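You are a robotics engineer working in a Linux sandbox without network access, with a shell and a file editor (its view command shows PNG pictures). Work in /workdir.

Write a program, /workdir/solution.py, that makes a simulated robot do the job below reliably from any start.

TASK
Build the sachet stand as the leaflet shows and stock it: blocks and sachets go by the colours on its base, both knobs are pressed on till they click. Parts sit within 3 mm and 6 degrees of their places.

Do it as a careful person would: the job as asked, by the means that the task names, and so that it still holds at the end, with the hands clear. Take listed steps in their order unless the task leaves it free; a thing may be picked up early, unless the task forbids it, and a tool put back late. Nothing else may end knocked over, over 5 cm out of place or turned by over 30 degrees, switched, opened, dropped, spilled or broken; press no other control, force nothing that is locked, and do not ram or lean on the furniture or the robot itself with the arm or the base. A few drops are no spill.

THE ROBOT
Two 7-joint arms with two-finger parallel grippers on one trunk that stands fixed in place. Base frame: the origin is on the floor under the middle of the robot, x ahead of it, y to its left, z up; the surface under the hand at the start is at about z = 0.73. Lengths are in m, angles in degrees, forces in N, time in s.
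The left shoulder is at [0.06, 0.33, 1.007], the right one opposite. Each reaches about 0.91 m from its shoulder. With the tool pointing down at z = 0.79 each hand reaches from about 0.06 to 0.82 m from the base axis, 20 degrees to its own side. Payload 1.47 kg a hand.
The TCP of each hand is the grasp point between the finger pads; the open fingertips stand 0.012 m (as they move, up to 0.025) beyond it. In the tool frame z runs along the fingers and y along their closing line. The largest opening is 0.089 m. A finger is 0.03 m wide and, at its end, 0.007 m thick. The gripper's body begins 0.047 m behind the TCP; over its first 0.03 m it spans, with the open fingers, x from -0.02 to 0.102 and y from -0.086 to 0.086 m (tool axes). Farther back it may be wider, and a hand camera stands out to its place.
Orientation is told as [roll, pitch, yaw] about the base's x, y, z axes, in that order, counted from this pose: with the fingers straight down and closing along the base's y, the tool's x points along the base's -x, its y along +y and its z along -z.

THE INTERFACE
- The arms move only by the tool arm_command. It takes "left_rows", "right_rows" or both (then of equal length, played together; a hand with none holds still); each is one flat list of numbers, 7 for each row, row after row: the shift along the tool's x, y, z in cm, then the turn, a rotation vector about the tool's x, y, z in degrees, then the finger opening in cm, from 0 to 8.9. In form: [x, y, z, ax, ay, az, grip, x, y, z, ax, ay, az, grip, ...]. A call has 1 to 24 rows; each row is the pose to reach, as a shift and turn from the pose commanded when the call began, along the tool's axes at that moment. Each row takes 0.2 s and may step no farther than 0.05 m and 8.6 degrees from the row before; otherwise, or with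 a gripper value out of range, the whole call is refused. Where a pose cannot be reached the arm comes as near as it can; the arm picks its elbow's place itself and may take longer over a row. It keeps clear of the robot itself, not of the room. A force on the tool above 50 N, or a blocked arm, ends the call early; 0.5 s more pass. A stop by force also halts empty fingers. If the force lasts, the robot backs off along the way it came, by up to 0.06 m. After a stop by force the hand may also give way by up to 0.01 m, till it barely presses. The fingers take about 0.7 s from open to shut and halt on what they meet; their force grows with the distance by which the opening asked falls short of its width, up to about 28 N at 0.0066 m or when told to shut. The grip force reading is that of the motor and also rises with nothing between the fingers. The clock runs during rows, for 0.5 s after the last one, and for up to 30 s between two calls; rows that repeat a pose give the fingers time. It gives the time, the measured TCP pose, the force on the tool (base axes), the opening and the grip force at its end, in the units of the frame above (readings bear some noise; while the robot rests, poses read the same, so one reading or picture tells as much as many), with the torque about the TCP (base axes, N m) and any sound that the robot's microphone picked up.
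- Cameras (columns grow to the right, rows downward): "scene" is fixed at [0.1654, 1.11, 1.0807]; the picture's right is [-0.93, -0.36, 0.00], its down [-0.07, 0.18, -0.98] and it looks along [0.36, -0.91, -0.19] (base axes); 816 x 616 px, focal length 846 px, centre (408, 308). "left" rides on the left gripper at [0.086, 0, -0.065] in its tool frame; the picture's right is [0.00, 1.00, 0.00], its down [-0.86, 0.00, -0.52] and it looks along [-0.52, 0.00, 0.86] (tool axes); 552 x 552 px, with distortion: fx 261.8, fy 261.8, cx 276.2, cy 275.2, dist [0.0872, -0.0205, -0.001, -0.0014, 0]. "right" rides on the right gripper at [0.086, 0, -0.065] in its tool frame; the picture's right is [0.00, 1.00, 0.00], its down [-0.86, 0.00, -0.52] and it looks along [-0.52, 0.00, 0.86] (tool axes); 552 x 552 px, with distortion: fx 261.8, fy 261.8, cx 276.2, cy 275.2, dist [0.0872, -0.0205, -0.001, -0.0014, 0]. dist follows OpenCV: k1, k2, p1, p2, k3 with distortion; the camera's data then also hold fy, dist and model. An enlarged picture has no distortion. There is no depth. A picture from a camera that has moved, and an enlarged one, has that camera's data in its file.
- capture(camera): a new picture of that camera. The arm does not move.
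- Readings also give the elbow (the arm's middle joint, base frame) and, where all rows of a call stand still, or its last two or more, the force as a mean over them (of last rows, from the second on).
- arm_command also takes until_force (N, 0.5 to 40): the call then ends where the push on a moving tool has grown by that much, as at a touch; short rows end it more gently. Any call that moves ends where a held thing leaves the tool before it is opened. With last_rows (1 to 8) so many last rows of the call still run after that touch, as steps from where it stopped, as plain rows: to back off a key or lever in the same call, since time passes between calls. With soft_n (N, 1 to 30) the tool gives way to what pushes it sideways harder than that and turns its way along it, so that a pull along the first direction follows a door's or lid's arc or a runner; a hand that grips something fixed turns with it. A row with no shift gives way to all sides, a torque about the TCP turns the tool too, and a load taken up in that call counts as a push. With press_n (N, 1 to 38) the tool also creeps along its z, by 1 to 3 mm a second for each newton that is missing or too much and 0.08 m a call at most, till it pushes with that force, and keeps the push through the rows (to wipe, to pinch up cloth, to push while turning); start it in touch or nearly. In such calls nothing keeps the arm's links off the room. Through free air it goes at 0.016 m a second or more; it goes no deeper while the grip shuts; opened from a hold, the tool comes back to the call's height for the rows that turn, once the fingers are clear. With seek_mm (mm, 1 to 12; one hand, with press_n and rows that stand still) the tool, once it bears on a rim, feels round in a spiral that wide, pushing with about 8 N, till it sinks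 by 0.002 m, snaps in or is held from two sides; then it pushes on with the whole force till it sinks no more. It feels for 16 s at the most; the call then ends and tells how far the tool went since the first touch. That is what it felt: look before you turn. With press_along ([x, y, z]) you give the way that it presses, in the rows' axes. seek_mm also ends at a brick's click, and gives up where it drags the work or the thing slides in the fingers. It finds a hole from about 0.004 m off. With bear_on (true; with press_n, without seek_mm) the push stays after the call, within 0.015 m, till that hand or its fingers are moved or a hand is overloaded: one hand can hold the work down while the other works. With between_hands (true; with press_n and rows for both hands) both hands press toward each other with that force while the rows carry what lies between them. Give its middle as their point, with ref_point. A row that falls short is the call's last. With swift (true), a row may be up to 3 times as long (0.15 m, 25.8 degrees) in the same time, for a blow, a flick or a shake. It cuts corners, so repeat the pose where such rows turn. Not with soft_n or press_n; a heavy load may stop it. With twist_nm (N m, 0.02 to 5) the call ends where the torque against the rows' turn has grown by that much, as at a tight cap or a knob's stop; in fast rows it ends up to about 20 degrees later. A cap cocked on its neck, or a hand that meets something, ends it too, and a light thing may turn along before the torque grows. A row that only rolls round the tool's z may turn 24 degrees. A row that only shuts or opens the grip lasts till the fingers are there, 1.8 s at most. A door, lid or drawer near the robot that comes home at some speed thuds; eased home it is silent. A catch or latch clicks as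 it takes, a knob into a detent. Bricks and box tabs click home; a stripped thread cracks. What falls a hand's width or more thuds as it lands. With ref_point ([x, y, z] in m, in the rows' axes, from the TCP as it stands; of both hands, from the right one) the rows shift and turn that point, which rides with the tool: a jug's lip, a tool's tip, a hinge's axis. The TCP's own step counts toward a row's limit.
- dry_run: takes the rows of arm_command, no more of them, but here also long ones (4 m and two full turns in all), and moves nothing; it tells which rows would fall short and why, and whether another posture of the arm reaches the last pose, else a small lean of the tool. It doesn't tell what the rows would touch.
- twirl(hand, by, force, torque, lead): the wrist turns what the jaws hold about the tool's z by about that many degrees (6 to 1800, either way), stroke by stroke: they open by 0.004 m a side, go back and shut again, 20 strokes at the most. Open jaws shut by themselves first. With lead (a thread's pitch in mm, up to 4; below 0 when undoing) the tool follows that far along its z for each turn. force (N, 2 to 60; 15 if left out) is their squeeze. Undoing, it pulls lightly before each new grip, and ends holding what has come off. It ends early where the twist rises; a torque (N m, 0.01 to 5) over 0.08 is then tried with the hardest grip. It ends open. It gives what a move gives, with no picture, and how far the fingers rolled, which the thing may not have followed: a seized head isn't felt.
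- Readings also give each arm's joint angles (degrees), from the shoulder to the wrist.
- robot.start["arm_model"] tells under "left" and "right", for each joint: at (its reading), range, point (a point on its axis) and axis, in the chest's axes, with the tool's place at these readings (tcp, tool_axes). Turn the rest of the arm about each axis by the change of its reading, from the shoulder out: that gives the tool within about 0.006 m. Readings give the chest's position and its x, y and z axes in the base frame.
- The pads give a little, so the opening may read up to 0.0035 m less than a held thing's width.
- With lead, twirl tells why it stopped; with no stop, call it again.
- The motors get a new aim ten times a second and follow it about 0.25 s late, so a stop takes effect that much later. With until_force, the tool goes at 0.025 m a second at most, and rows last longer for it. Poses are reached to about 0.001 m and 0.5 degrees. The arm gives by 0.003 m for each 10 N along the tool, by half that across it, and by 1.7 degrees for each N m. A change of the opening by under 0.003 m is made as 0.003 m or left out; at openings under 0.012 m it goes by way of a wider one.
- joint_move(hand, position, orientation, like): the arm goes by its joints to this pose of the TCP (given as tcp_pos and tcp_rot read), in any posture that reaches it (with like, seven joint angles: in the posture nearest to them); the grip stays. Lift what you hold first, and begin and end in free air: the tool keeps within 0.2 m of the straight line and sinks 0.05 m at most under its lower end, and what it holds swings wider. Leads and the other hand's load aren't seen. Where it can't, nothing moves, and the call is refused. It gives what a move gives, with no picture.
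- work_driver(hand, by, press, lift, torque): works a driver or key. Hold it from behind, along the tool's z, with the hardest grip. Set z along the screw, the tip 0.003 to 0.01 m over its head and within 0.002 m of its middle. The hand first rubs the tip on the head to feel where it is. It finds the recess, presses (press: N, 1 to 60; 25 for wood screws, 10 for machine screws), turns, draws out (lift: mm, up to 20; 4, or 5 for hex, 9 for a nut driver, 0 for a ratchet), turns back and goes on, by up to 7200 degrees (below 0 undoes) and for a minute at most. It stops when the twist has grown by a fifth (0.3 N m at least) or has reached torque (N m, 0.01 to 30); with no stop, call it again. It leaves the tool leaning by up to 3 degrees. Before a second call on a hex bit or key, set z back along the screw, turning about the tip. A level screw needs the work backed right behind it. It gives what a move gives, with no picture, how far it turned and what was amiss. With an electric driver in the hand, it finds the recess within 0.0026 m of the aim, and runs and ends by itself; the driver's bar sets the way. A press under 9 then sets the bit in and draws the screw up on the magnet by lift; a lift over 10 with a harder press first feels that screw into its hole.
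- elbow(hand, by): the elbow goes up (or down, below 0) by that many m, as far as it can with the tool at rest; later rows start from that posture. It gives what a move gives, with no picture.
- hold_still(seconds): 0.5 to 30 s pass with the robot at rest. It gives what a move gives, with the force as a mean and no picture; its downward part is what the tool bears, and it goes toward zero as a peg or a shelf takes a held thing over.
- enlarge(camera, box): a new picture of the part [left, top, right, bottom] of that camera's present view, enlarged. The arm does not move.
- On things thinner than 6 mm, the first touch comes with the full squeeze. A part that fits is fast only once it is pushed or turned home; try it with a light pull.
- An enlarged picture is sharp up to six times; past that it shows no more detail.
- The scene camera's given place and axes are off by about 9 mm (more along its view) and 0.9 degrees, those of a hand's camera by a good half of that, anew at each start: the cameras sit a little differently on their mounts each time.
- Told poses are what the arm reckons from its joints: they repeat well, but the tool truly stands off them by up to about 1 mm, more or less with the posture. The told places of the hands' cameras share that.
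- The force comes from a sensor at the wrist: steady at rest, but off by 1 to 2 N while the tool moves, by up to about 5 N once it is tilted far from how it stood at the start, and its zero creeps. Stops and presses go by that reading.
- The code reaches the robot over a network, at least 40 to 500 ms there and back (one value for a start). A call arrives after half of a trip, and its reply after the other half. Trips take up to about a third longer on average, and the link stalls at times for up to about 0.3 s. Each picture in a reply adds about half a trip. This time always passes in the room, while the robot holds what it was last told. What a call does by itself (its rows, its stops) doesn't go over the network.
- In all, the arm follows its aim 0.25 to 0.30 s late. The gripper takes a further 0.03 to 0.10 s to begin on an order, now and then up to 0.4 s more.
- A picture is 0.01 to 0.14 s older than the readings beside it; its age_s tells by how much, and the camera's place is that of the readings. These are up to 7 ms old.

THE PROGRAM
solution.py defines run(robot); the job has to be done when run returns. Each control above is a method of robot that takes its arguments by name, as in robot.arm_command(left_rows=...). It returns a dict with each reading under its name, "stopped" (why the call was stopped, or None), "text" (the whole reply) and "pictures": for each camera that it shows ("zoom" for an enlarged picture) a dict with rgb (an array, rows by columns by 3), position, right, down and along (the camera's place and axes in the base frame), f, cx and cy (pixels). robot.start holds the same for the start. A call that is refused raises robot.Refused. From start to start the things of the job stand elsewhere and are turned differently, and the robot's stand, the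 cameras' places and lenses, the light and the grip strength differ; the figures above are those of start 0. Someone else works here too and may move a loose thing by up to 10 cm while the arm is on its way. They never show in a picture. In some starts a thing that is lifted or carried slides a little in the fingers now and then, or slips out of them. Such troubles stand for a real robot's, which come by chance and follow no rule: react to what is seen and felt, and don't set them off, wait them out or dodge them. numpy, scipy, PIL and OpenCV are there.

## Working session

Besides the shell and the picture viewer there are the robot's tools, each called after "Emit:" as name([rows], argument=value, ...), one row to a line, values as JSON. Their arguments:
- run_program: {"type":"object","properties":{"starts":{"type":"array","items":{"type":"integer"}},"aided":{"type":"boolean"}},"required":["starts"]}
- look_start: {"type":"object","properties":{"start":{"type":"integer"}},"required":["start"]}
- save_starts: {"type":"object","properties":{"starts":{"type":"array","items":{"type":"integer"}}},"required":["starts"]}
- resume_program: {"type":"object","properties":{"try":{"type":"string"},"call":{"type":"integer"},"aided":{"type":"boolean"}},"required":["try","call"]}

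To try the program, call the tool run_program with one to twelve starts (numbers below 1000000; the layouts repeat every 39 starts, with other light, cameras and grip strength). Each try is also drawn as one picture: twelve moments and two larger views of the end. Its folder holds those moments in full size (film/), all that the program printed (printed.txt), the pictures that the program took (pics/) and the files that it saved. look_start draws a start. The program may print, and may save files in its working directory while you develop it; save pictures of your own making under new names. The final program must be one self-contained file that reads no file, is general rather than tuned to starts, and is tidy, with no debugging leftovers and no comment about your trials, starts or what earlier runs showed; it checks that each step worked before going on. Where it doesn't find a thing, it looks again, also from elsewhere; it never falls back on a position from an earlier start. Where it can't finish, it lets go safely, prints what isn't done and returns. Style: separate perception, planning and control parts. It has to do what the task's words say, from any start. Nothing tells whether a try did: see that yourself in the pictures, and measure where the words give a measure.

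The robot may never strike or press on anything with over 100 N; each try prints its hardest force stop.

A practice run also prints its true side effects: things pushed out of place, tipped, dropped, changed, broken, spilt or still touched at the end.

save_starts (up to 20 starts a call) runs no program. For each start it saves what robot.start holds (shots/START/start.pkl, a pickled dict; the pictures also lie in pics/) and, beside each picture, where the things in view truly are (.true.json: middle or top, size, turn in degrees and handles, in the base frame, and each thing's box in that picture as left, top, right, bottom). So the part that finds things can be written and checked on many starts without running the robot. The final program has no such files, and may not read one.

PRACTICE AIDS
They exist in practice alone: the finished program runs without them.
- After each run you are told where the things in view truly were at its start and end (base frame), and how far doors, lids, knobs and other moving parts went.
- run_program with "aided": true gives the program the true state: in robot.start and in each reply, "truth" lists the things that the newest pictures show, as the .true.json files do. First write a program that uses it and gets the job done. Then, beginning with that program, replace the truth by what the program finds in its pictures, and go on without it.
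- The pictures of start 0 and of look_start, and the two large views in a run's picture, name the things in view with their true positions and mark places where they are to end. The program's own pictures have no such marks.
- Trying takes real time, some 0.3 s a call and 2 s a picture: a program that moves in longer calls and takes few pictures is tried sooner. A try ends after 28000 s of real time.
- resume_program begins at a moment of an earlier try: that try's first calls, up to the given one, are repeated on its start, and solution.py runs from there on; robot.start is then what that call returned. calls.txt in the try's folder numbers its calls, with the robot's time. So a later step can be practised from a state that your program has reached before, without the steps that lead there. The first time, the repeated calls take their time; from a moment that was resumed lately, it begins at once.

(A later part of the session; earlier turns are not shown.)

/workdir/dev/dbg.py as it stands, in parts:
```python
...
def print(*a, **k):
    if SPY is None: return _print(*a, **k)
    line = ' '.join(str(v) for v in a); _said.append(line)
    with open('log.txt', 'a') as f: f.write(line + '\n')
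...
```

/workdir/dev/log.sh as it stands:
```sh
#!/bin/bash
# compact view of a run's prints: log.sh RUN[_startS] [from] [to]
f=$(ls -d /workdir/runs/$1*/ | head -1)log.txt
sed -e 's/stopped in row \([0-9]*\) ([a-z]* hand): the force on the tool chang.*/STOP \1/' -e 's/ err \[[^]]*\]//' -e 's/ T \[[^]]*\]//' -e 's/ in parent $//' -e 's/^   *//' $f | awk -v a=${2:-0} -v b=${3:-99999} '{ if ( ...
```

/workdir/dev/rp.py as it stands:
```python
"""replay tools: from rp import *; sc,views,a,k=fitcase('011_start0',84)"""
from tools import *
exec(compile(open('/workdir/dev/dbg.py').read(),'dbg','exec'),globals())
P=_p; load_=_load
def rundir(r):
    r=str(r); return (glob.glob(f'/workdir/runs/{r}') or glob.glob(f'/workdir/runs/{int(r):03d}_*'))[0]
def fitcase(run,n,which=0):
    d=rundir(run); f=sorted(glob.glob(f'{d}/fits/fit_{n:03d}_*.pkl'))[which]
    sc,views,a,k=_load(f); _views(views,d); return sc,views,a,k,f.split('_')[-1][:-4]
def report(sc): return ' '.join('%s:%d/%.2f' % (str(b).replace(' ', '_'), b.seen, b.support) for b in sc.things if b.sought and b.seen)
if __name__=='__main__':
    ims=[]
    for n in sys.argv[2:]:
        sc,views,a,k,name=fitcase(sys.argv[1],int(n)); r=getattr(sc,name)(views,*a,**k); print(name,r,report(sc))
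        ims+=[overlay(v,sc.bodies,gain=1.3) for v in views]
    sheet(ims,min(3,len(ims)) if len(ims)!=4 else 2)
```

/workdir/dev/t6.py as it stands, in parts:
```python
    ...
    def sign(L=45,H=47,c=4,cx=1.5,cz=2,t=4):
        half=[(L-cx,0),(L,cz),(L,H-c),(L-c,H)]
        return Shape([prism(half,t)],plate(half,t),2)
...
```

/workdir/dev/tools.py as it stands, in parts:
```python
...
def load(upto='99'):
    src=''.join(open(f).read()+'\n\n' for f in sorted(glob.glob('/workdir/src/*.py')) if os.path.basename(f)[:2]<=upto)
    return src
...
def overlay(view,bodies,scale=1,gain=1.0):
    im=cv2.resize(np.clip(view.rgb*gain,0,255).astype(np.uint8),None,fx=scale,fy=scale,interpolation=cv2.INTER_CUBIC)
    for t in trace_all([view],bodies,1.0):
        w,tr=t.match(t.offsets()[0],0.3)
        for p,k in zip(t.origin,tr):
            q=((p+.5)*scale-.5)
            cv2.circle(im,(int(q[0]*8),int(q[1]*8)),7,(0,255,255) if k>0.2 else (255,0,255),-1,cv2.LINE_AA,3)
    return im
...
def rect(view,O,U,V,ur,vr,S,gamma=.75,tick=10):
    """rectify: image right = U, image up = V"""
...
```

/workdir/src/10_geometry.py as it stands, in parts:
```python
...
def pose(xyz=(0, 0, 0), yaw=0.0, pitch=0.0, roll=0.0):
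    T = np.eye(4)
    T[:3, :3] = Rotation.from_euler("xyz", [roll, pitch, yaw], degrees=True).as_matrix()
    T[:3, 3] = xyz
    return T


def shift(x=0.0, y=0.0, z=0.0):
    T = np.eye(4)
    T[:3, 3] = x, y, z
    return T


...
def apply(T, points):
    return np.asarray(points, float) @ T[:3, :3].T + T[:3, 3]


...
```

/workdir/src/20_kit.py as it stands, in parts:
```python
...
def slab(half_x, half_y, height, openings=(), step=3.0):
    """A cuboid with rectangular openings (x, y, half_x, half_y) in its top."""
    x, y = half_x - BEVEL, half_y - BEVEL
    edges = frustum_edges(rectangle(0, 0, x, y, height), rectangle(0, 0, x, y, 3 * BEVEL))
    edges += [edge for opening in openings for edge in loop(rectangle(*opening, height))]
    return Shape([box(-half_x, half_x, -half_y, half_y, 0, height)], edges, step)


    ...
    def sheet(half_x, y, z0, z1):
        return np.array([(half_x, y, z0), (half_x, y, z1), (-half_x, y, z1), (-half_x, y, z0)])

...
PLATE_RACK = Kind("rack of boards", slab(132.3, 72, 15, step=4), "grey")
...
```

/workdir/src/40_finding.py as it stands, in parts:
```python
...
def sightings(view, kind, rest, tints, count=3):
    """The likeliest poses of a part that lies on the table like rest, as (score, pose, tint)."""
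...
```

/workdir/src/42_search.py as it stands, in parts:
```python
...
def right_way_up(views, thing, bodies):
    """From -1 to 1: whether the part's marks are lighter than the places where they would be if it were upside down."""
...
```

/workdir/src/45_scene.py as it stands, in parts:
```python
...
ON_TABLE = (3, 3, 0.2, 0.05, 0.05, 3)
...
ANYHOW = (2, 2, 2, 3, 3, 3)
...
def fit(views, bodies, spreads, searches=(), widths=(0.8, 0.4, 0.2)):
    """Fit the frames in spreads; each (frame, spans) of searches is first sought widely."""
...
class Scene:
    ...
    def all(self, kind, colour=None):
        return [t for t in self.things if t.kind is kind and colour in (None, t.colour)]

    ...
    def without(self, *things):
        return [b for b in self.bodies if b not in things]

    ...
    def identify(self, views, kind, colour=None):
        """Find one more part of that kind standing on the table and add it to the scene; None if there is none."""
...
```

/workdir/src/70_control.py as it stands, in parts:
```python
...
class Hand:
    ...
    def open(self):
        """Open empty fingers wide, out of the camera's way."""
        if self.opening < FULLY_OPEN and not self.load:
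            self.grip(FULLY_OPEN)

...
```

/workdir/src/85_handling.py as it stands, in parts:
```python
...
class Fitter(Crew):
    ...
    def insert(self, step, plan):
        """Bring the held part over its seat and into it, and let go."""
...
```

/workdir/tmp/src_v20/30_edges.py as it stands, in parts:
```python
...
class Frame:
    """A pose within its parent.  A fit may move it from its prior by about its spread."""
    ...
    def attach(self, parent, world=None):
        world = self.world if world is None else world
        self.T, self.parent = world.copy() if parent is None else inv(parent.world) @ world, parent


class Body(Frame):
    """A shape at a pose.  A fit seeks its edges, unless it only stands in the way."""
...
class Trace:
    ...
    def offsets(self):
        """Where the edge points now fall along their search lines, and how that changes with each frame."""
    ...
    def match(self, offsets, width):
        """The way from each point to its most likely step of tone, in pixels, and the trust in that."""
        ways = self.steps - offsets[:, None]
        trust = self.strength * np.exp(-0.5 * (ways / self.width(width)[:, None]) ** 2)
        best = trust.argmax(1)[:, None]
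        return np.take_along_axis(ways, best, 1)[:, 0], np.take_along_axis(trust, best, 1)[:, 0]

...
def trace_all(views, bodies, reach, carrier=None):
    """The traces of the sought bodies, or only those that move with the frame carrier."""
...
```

View /workdir/tmp/m.png

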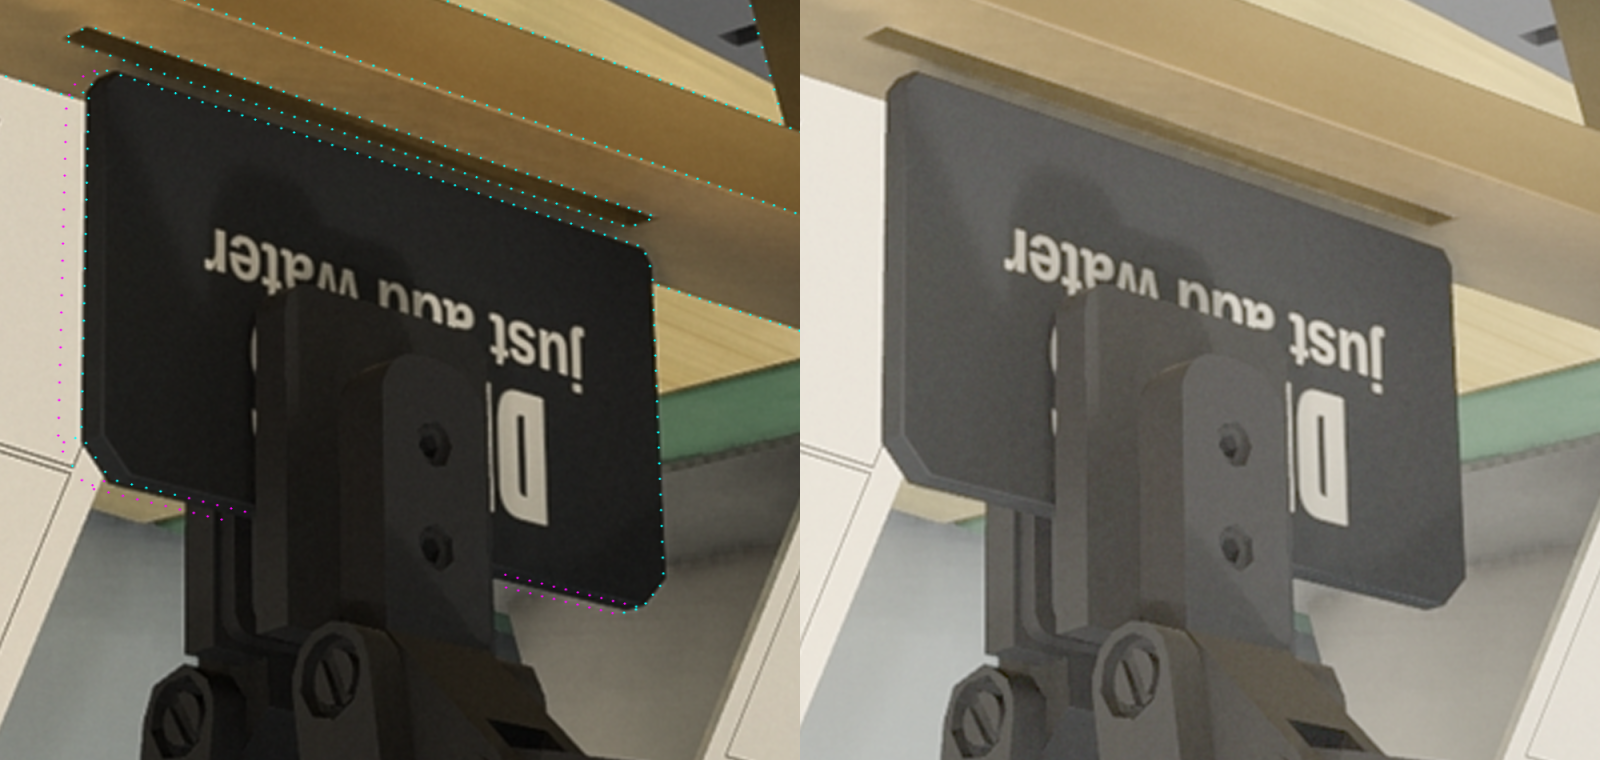

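```bash
cd /workdir; python3 - <<'P'
import json,glob,collections
c=collections.Counter()
for f in glob.glob('/workdir/shots/*/pics/*.true.json'):
    for t in json.load(open(f))['things']: c[(t['name'],str(t.get('size')))]+=1
for k,v in sorted(c.items()): print(k,v)
P
for d in runs/0{19,20,27}_*; do f=$d/log.txt; [ -f $f ] && echo $d $(grep -E "fit_.*measure.* sign:" $f | grep -oE " sign:[0-9/.]+" | head -3) $(grep -c "sign" $f); done 2>/dev/null | grep sign:
```

```text
('cherry sachet', '[0.065, 0.009, 0.082]') 234
('drinks sign', '[0.09, 0.004, 0.047]') 117
('end board', '[0.11, 0.006, 0.162]') 234
('lime sachet', '[0.065, 0.009, 0.082]') 234
('plum sachet', '[0.065, 0.009, 0.082]') 234
('sachet block', '[0.074, 0.052, 0.036]') 351
('side rail', '[0.25, 0.006, 0.04]') 234
('stand base', '[0.25, 0.112, 0.016]') 117
('top bar', '[0.25, 0.03, 0.012]') 117
runs/020_start1 sign:455/0.90 sign:571/0.86 16
runs/020_start12 sign:424/0.91 sign:491/0.80 16
runs/020_start2 sign:423/0.89 sign:510/0.94 15
runs/020_start3 sign:395/0.88 sign:482/0.90 16
runs/020_start5 sign:483/0.93 sign:608/0.88 16
runs/020_start9 sign:396/0.81 sign:460/0.75 16
runs/027_start0 sign:444/0.73 sign:540/0.66 sign:538/0.71 27
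runs/027_start8 sign:368/0.83 sign:370/0.77 sign:434/0.79 24
```

```bash
cd /workdir; ls runs/027_start8/fits | head; cat > tmp/a.py <<'E'
import sys; sys.path.insert(0,'dev')
from rp import *
sc,views,a,k,name=fitcase('027_start8',33,1)
print(name,a,[str(t) for t in sc.things])
sc.things=sc.things[:1]
found=[s for view in views for s in sightings(view, PLATE_RACK, np.eye(4), ['grey'], 4)]
for s,T,_ in sorted(found,key=lambda s:-s[0]): print('%.2f'%s,P(T))
t=time.time(); th=sc.identify(views,PLATE_RACK); print(P(th.T),time.time()-t,report(sc))
sheet([overlay(v,sc.bodies,gain=1.3) for v in views],2,scale=1.3)
E
./py tmp/a.py
```

```text
fit_006_identify.pkl
fit_033_calibrate.pkl
fit_033_identify.pkl
fit_036_locate.pkl
fit_038_locate.pkl
fit_045_measure.pkl
fit_050_measure.pkl
fit_056_inspect.pkl
fit_059_locate.pkl
fit_061_locate.pkl
identify (<tools.Kind object at 0x7f281b782b50>, None) ['base', 'rack of boards', 'sign', 'end board', 'end board', 'side rail', 'side rail', 'rack of sachets', 'sachet', 'sachet', 'sachet', 'sachet', 'sachet', 'sachet', 'red block', 'green block', 'blue block', 'top bar', 'knob']
0.27 (546.0 330.0 730.0 | 0.0 0.0 0.0)
0.26 (546.0 336.0 730.0 | 0.0 0.0 0.0)
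0.25 (488.0 330.0 730.0 | 0.0 0.0 0.0)
0.22 (548.0 300.0 730.0 | 0.0 0.0 1.9)
0.19 (528.0 330.0 730.0 | 0.0 0.0 1.9)
0.18 (548.0 316.0 730.0 | 0.0 0.0 3.8)
0.18 (486.0 346.0 730.0 | 0.0 0.0 3.8)
0.18 (490.0 298.0 730.0 | 0.0 0.0 0.0)
0.15 (546.0 330.0 730.0 | 0.0 0.0 0.0)
0.13 (546.0 346.0 730.0 | 0.0 0.0 0.0)
0.13 (546.0 -150.0 730.0 | 0.0 0.0 0.0)
0.13 (546.0 314.0 730.0 | 0.0 0.0 176.3)
0.12 (838.0 -18.0 730.0 | 0.0 0.0 90.1)
0.12 (488.0 -158.0 730.0 | 0.0 0.0 3.8)
0.12 (578.0 -190.0 730.0 | 0.0 0.0 84.3)
0.12 (904.0 -18.0 730.0 | 0.0 0.0 88.1)
(544.6 304.4 729.9 | -0.0 -0.0 -180.0) 6.278638601303101 rack_of_boards:684/0.23 sign:261/0.20 end_board:1167/0.75 end_board:736/0.76 side_rail:660/0.16 side_rail:738/0.25
```

View /workdir/tmp/m.png

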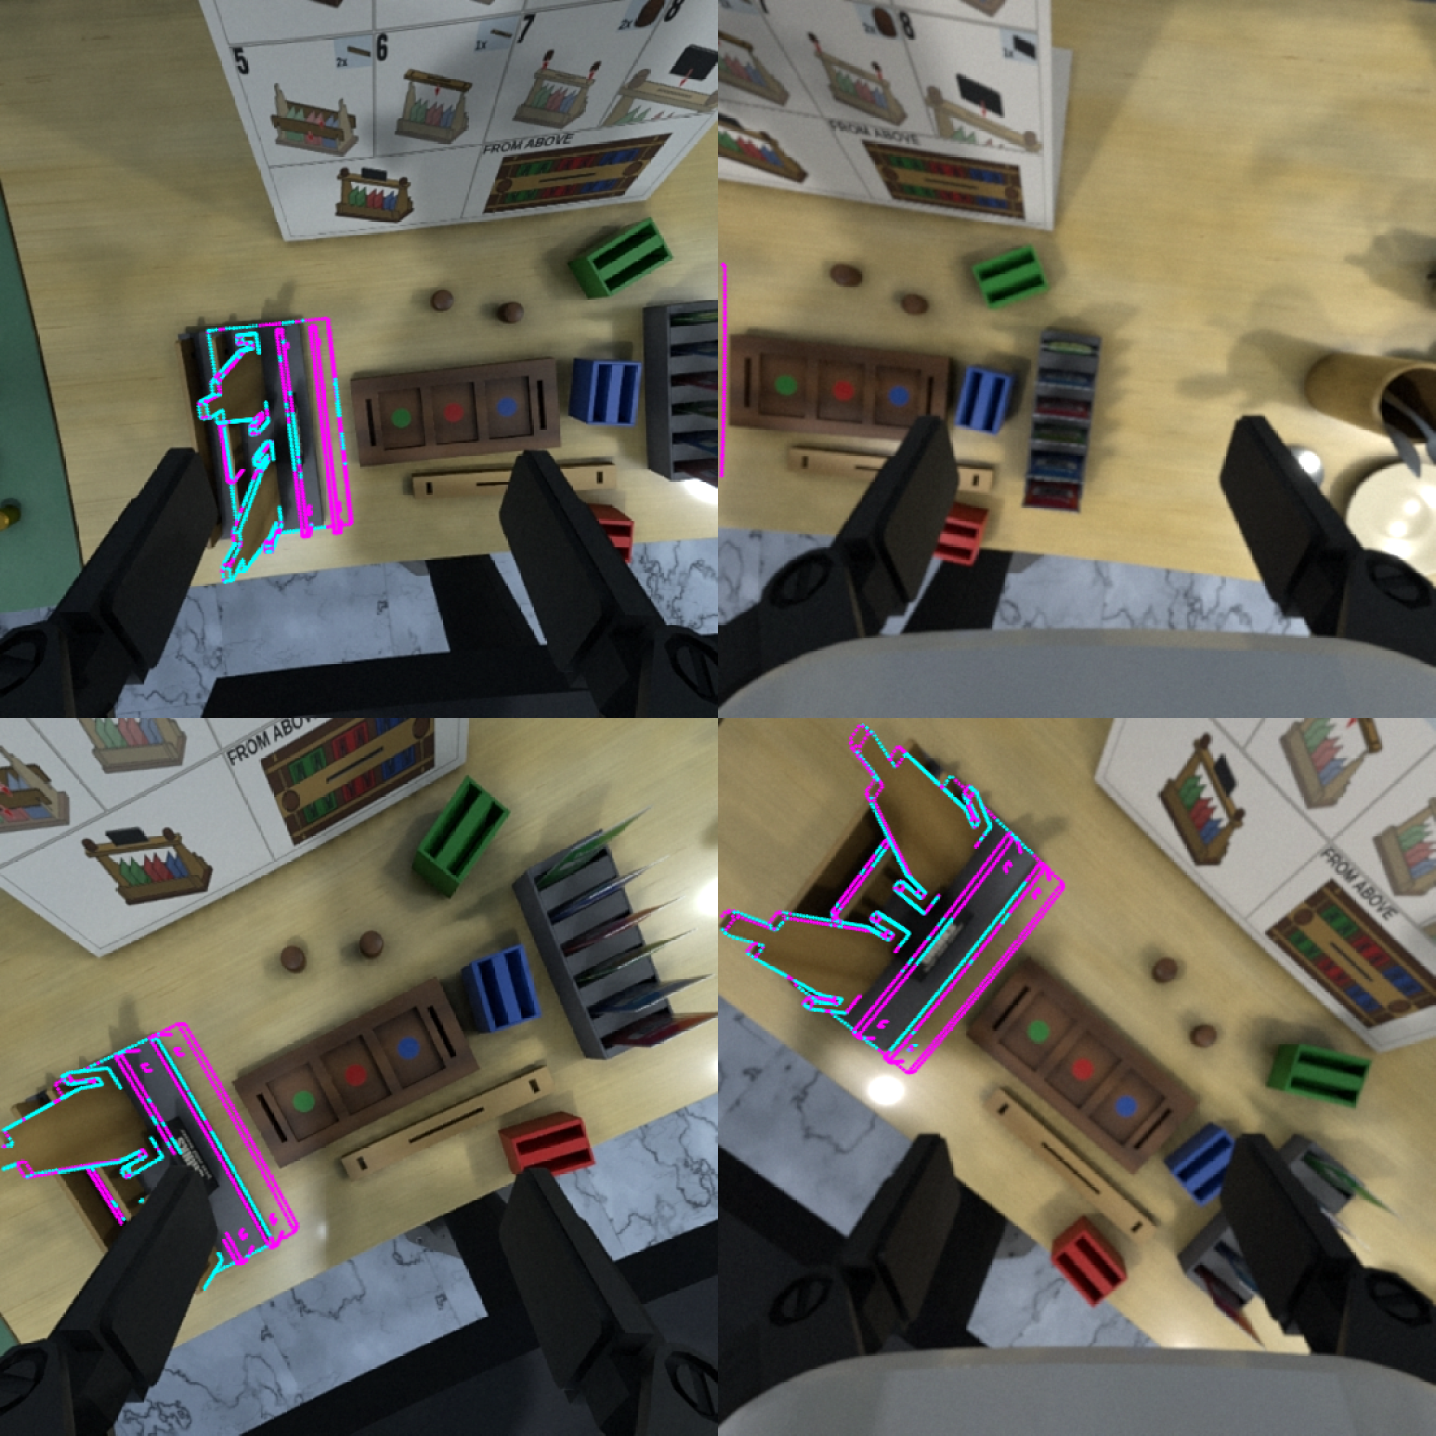

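```bash
cd /workdir; dev/log.sh 027_start4 | grep -A12 "sign was dropped" | cut -c1-200 | head -8; n=$(dev/log.sh 027_start4 | grep -A3 "sign was dropped" | grep -oE "fit_[0-9]+" | cut -c5-); ./py dev/cl.py 027_start4 $n
```

```text
the sign was dropped for practice
-- #534 786s search sign from [540.57 139.14 890.43] (0.0s)
fit_555_recover 7.5s  False
truth [] middle [540.57 139.14 890.43]
at (540.6 139.2 866.9 | 0.1 0.0 0.2)
fit_572_recover 4.3s  False
truth [] middle [540.57 139.14 890.43]
at (540.6 139.2 866.9 | 0.1 0.0 0.2)
5 views; cloud 1877 2.7s
False (540.6 139.2 866.9 | 0.1 0.0 0.2) [540.57 139.14 890.43] sign:849/0.17
     -151 [533. 174. 744.]  -64.8 78.3 -79.2) sup 0.30 seen 383 res 0.69 up -0.14 False
     -318 [532. 175. 746.]  61.5 -80.0 -75.2) sup 0.23 seen 592 res 0.74 up 0.12 False
     -385 [516. 145. 771.]  174.9 -25.1 -0.3) sup 0.30 seen 981 res 0.81 up -0.21 False
     -387 [516. 145. 771.]  -3.3 0.4 -16.3) sup 0.30 seen 989 res 0.81 up 0.22 False
     -427 [510. 149. 770.]  169.2 -24.0 -0.8) sup 0.28 seen 987 res 0.83 up 0.96 False
```

View /workdir/tmp/m.png

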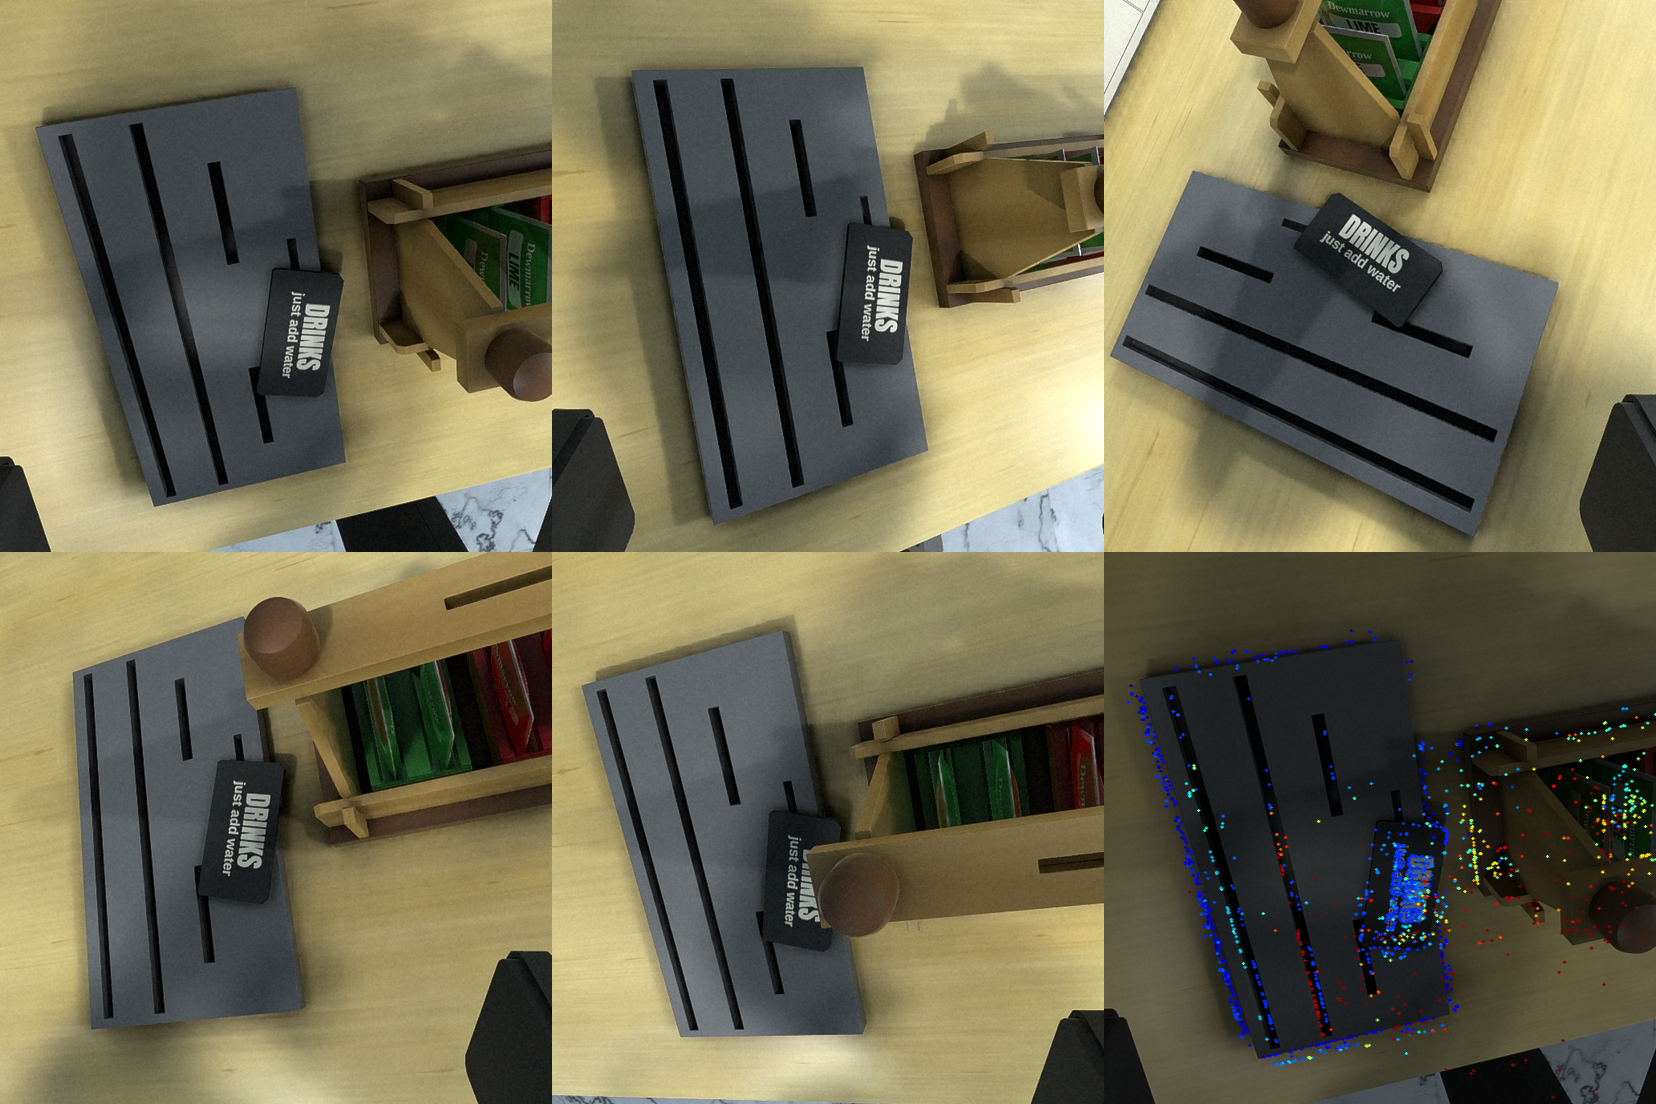

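```bash
cd /workdir; sed -n 50,70p dev/tools.py; cat > tmp/a.py <<'E'
import sys; sys.path.insert(0,'dev')
from rp import *
sc,views,a,k,name=fitcase('027_start4',555); th=a[0]; close=[v for v in views if v.focal[0]>300]
rack=sc.all(PLATE_RACK)[0]; print(P(rack.T))
best=None
for roll in (90,-90):
  for yaw in (-16,164):
    T=pose((525,139,747),yaw)@pose(roll=roll)@shift(z=-23.5)
    c=Frame(T@shift(z=23.5)); th.attach(c,T); th.lost=False
    fit(close,sc.bodies,{c:ANYHOW},[(c,np.array(ANYHOW))],(0.8,0.4,0.2)); u=right_way_up(close,th,sc.bodies); print(roll,yaw,P(th.world),th.support,u)
    if best is None or u>best[0]: best=(u,th.world)
T=best[1]; th.attach(None,T)
side=np.sign(T[2,1])
ims=[rect(v,apply(T,(0,2*side,0)),-side*T[:3,0],T[:3,2],(-48,48),(-3,50),12,1.0,5) for v in close[:2]]
sheet(ims,1)
def make(hx,hy,a1,y1,y2,w,bx,bl,y3,sl,y4,sw):
    return slab(hx,hy,15,[(0,y1,a1,w),(0,y2,a1,w),(bx,y3,bl,w),(-bx,y3,bl,w),(0,y4,sl,sw)],4)
d=dict(hx=132.3,hy=72,a1=126,y1=57,y2=19,w=3.7,bx=68,bl=31,y3=-19,sl=46,y4=-57,sw=2.7)
b=Body(make(**d),pose((545,191,730)))
others=sc.without(rack)
for o in others:o.sought=False
fit(close,[b]+others,{b:ON_TABLE},[(b,(4,4,0,0,0,1))]); print(P(b.T),b.support)
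from scipy.optimize import minimize
def sc_(d):
    b.shape=make(**d); b.sought=True
    return sum(t.match(t.offsets()[0],0.25)[1].sum() for t in trace_all(close,[b]+others,1.0))/1000
for it in range(2):
  for key in d:
    vals=d[key]+np.arange(-1.5,1.51,0.25)*(1 if it==0 else 0.4); s=[sc_({**d,key:v}) for v in vals]; d[key]=round(float(vals[np.argmax(s)]),2)
  b.shape=make(**d); fit(close,[b]+others,{b:ON_TABLE}); print(d,P(b.T),b.support)
E
./py tmp/a.py
```

```text
    """rectify: image right = U, image up = V"""
    u,v=np.meshgrid(np.arange(ur[0]*S,ur[1]*S)/S,np.arange(vr[1]*S,vr[0]*S,-1)/S)
    X=np.array(O,float)+u[...,None]*np.array(U,float)+v[...,None]*np.array(V,float)
    im=cv2.remap(view.rgb,view.project(X).astype(np.float32),None,cv2.INTER_CUBIC); im=(255*(im/255.)**gamma).astype(np.uint8)
    g=im.copy()
    for k in range(int(np.ceil(ur[0]/tick))*tick,int(ur[1]),tick):
        x=int((k-ur[0])*S); g[:,x]=(0,255,255); cv2.putText(im,str(k),(x+2,12),0,.38,(255,0,0));cv2.putText(g,str(k),(x+2,12),0,.38,(255,0,0))
    for k in range(int(np.ceil(vr[0]/tick))*tick+tick,int(vr[1]),tick):
        y=int((vr[1]-k)*S); g[y]=(0,255,255); cv2.putText(im,str(k),(0,y-2),0,.38,(255,0,0));cv2.putText(g,str(k),(0,y-2),0,.38,(255,0,0))
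    return cv2.addWeighted(im,.7,g,.3,0)
(544.7 191.3 729.8 | -0.1 -0.1 0.1)
90 -16 (531.5 162.2 744.6 | 89.4 -13.0 -12.6) 0.7364672364672364 0.9999960074627137
90 164 (518.3 117.1 744.5 | 16.6 118.4 118.4) 0.679324894514768 -0.9999960100178045
-90 -16 (518.3 117.1 744.5 | -89.3 12.5 -13.0) 0.6765119549929677 -0.9999960122632092
-90 164 (531.5 162.2 744.6 | -17.3 -118.7 118.6) 0.7364672364672364 0.9999960121979474
(545.0 192.2 728.3 | -0.1 0.0 0.1) 0.78969654199012
{'hx': 132.3, 'hy': 72.5, 'a1': 127.0, 'y1': 57.0, 'y2': 19.0, 'w': 3.7, 'bx': 68.0, 'bl': 31.0, 'y3': -19.0, 'sl': 47.5, 'y4': -57.25, 'sw': 2.7} (545.0 192.3 728.0 | -0.1 0.1 0.1) 0.7319119189094722
{'hx': 132.4, 'hy': 72.4, 'a1': 127.0, 'y1': 57.2, 'y2': 19.1, 'w': 3.6, 'bx': 67.9, 'bl': 31.0, 'y3': -19.1, 'sl': 47.2, 'y4': -57.25, 'sw': 2.7} (545.0 192.2 727.8 | -0.2 0.1 0.1) 0.7581379068953448
```

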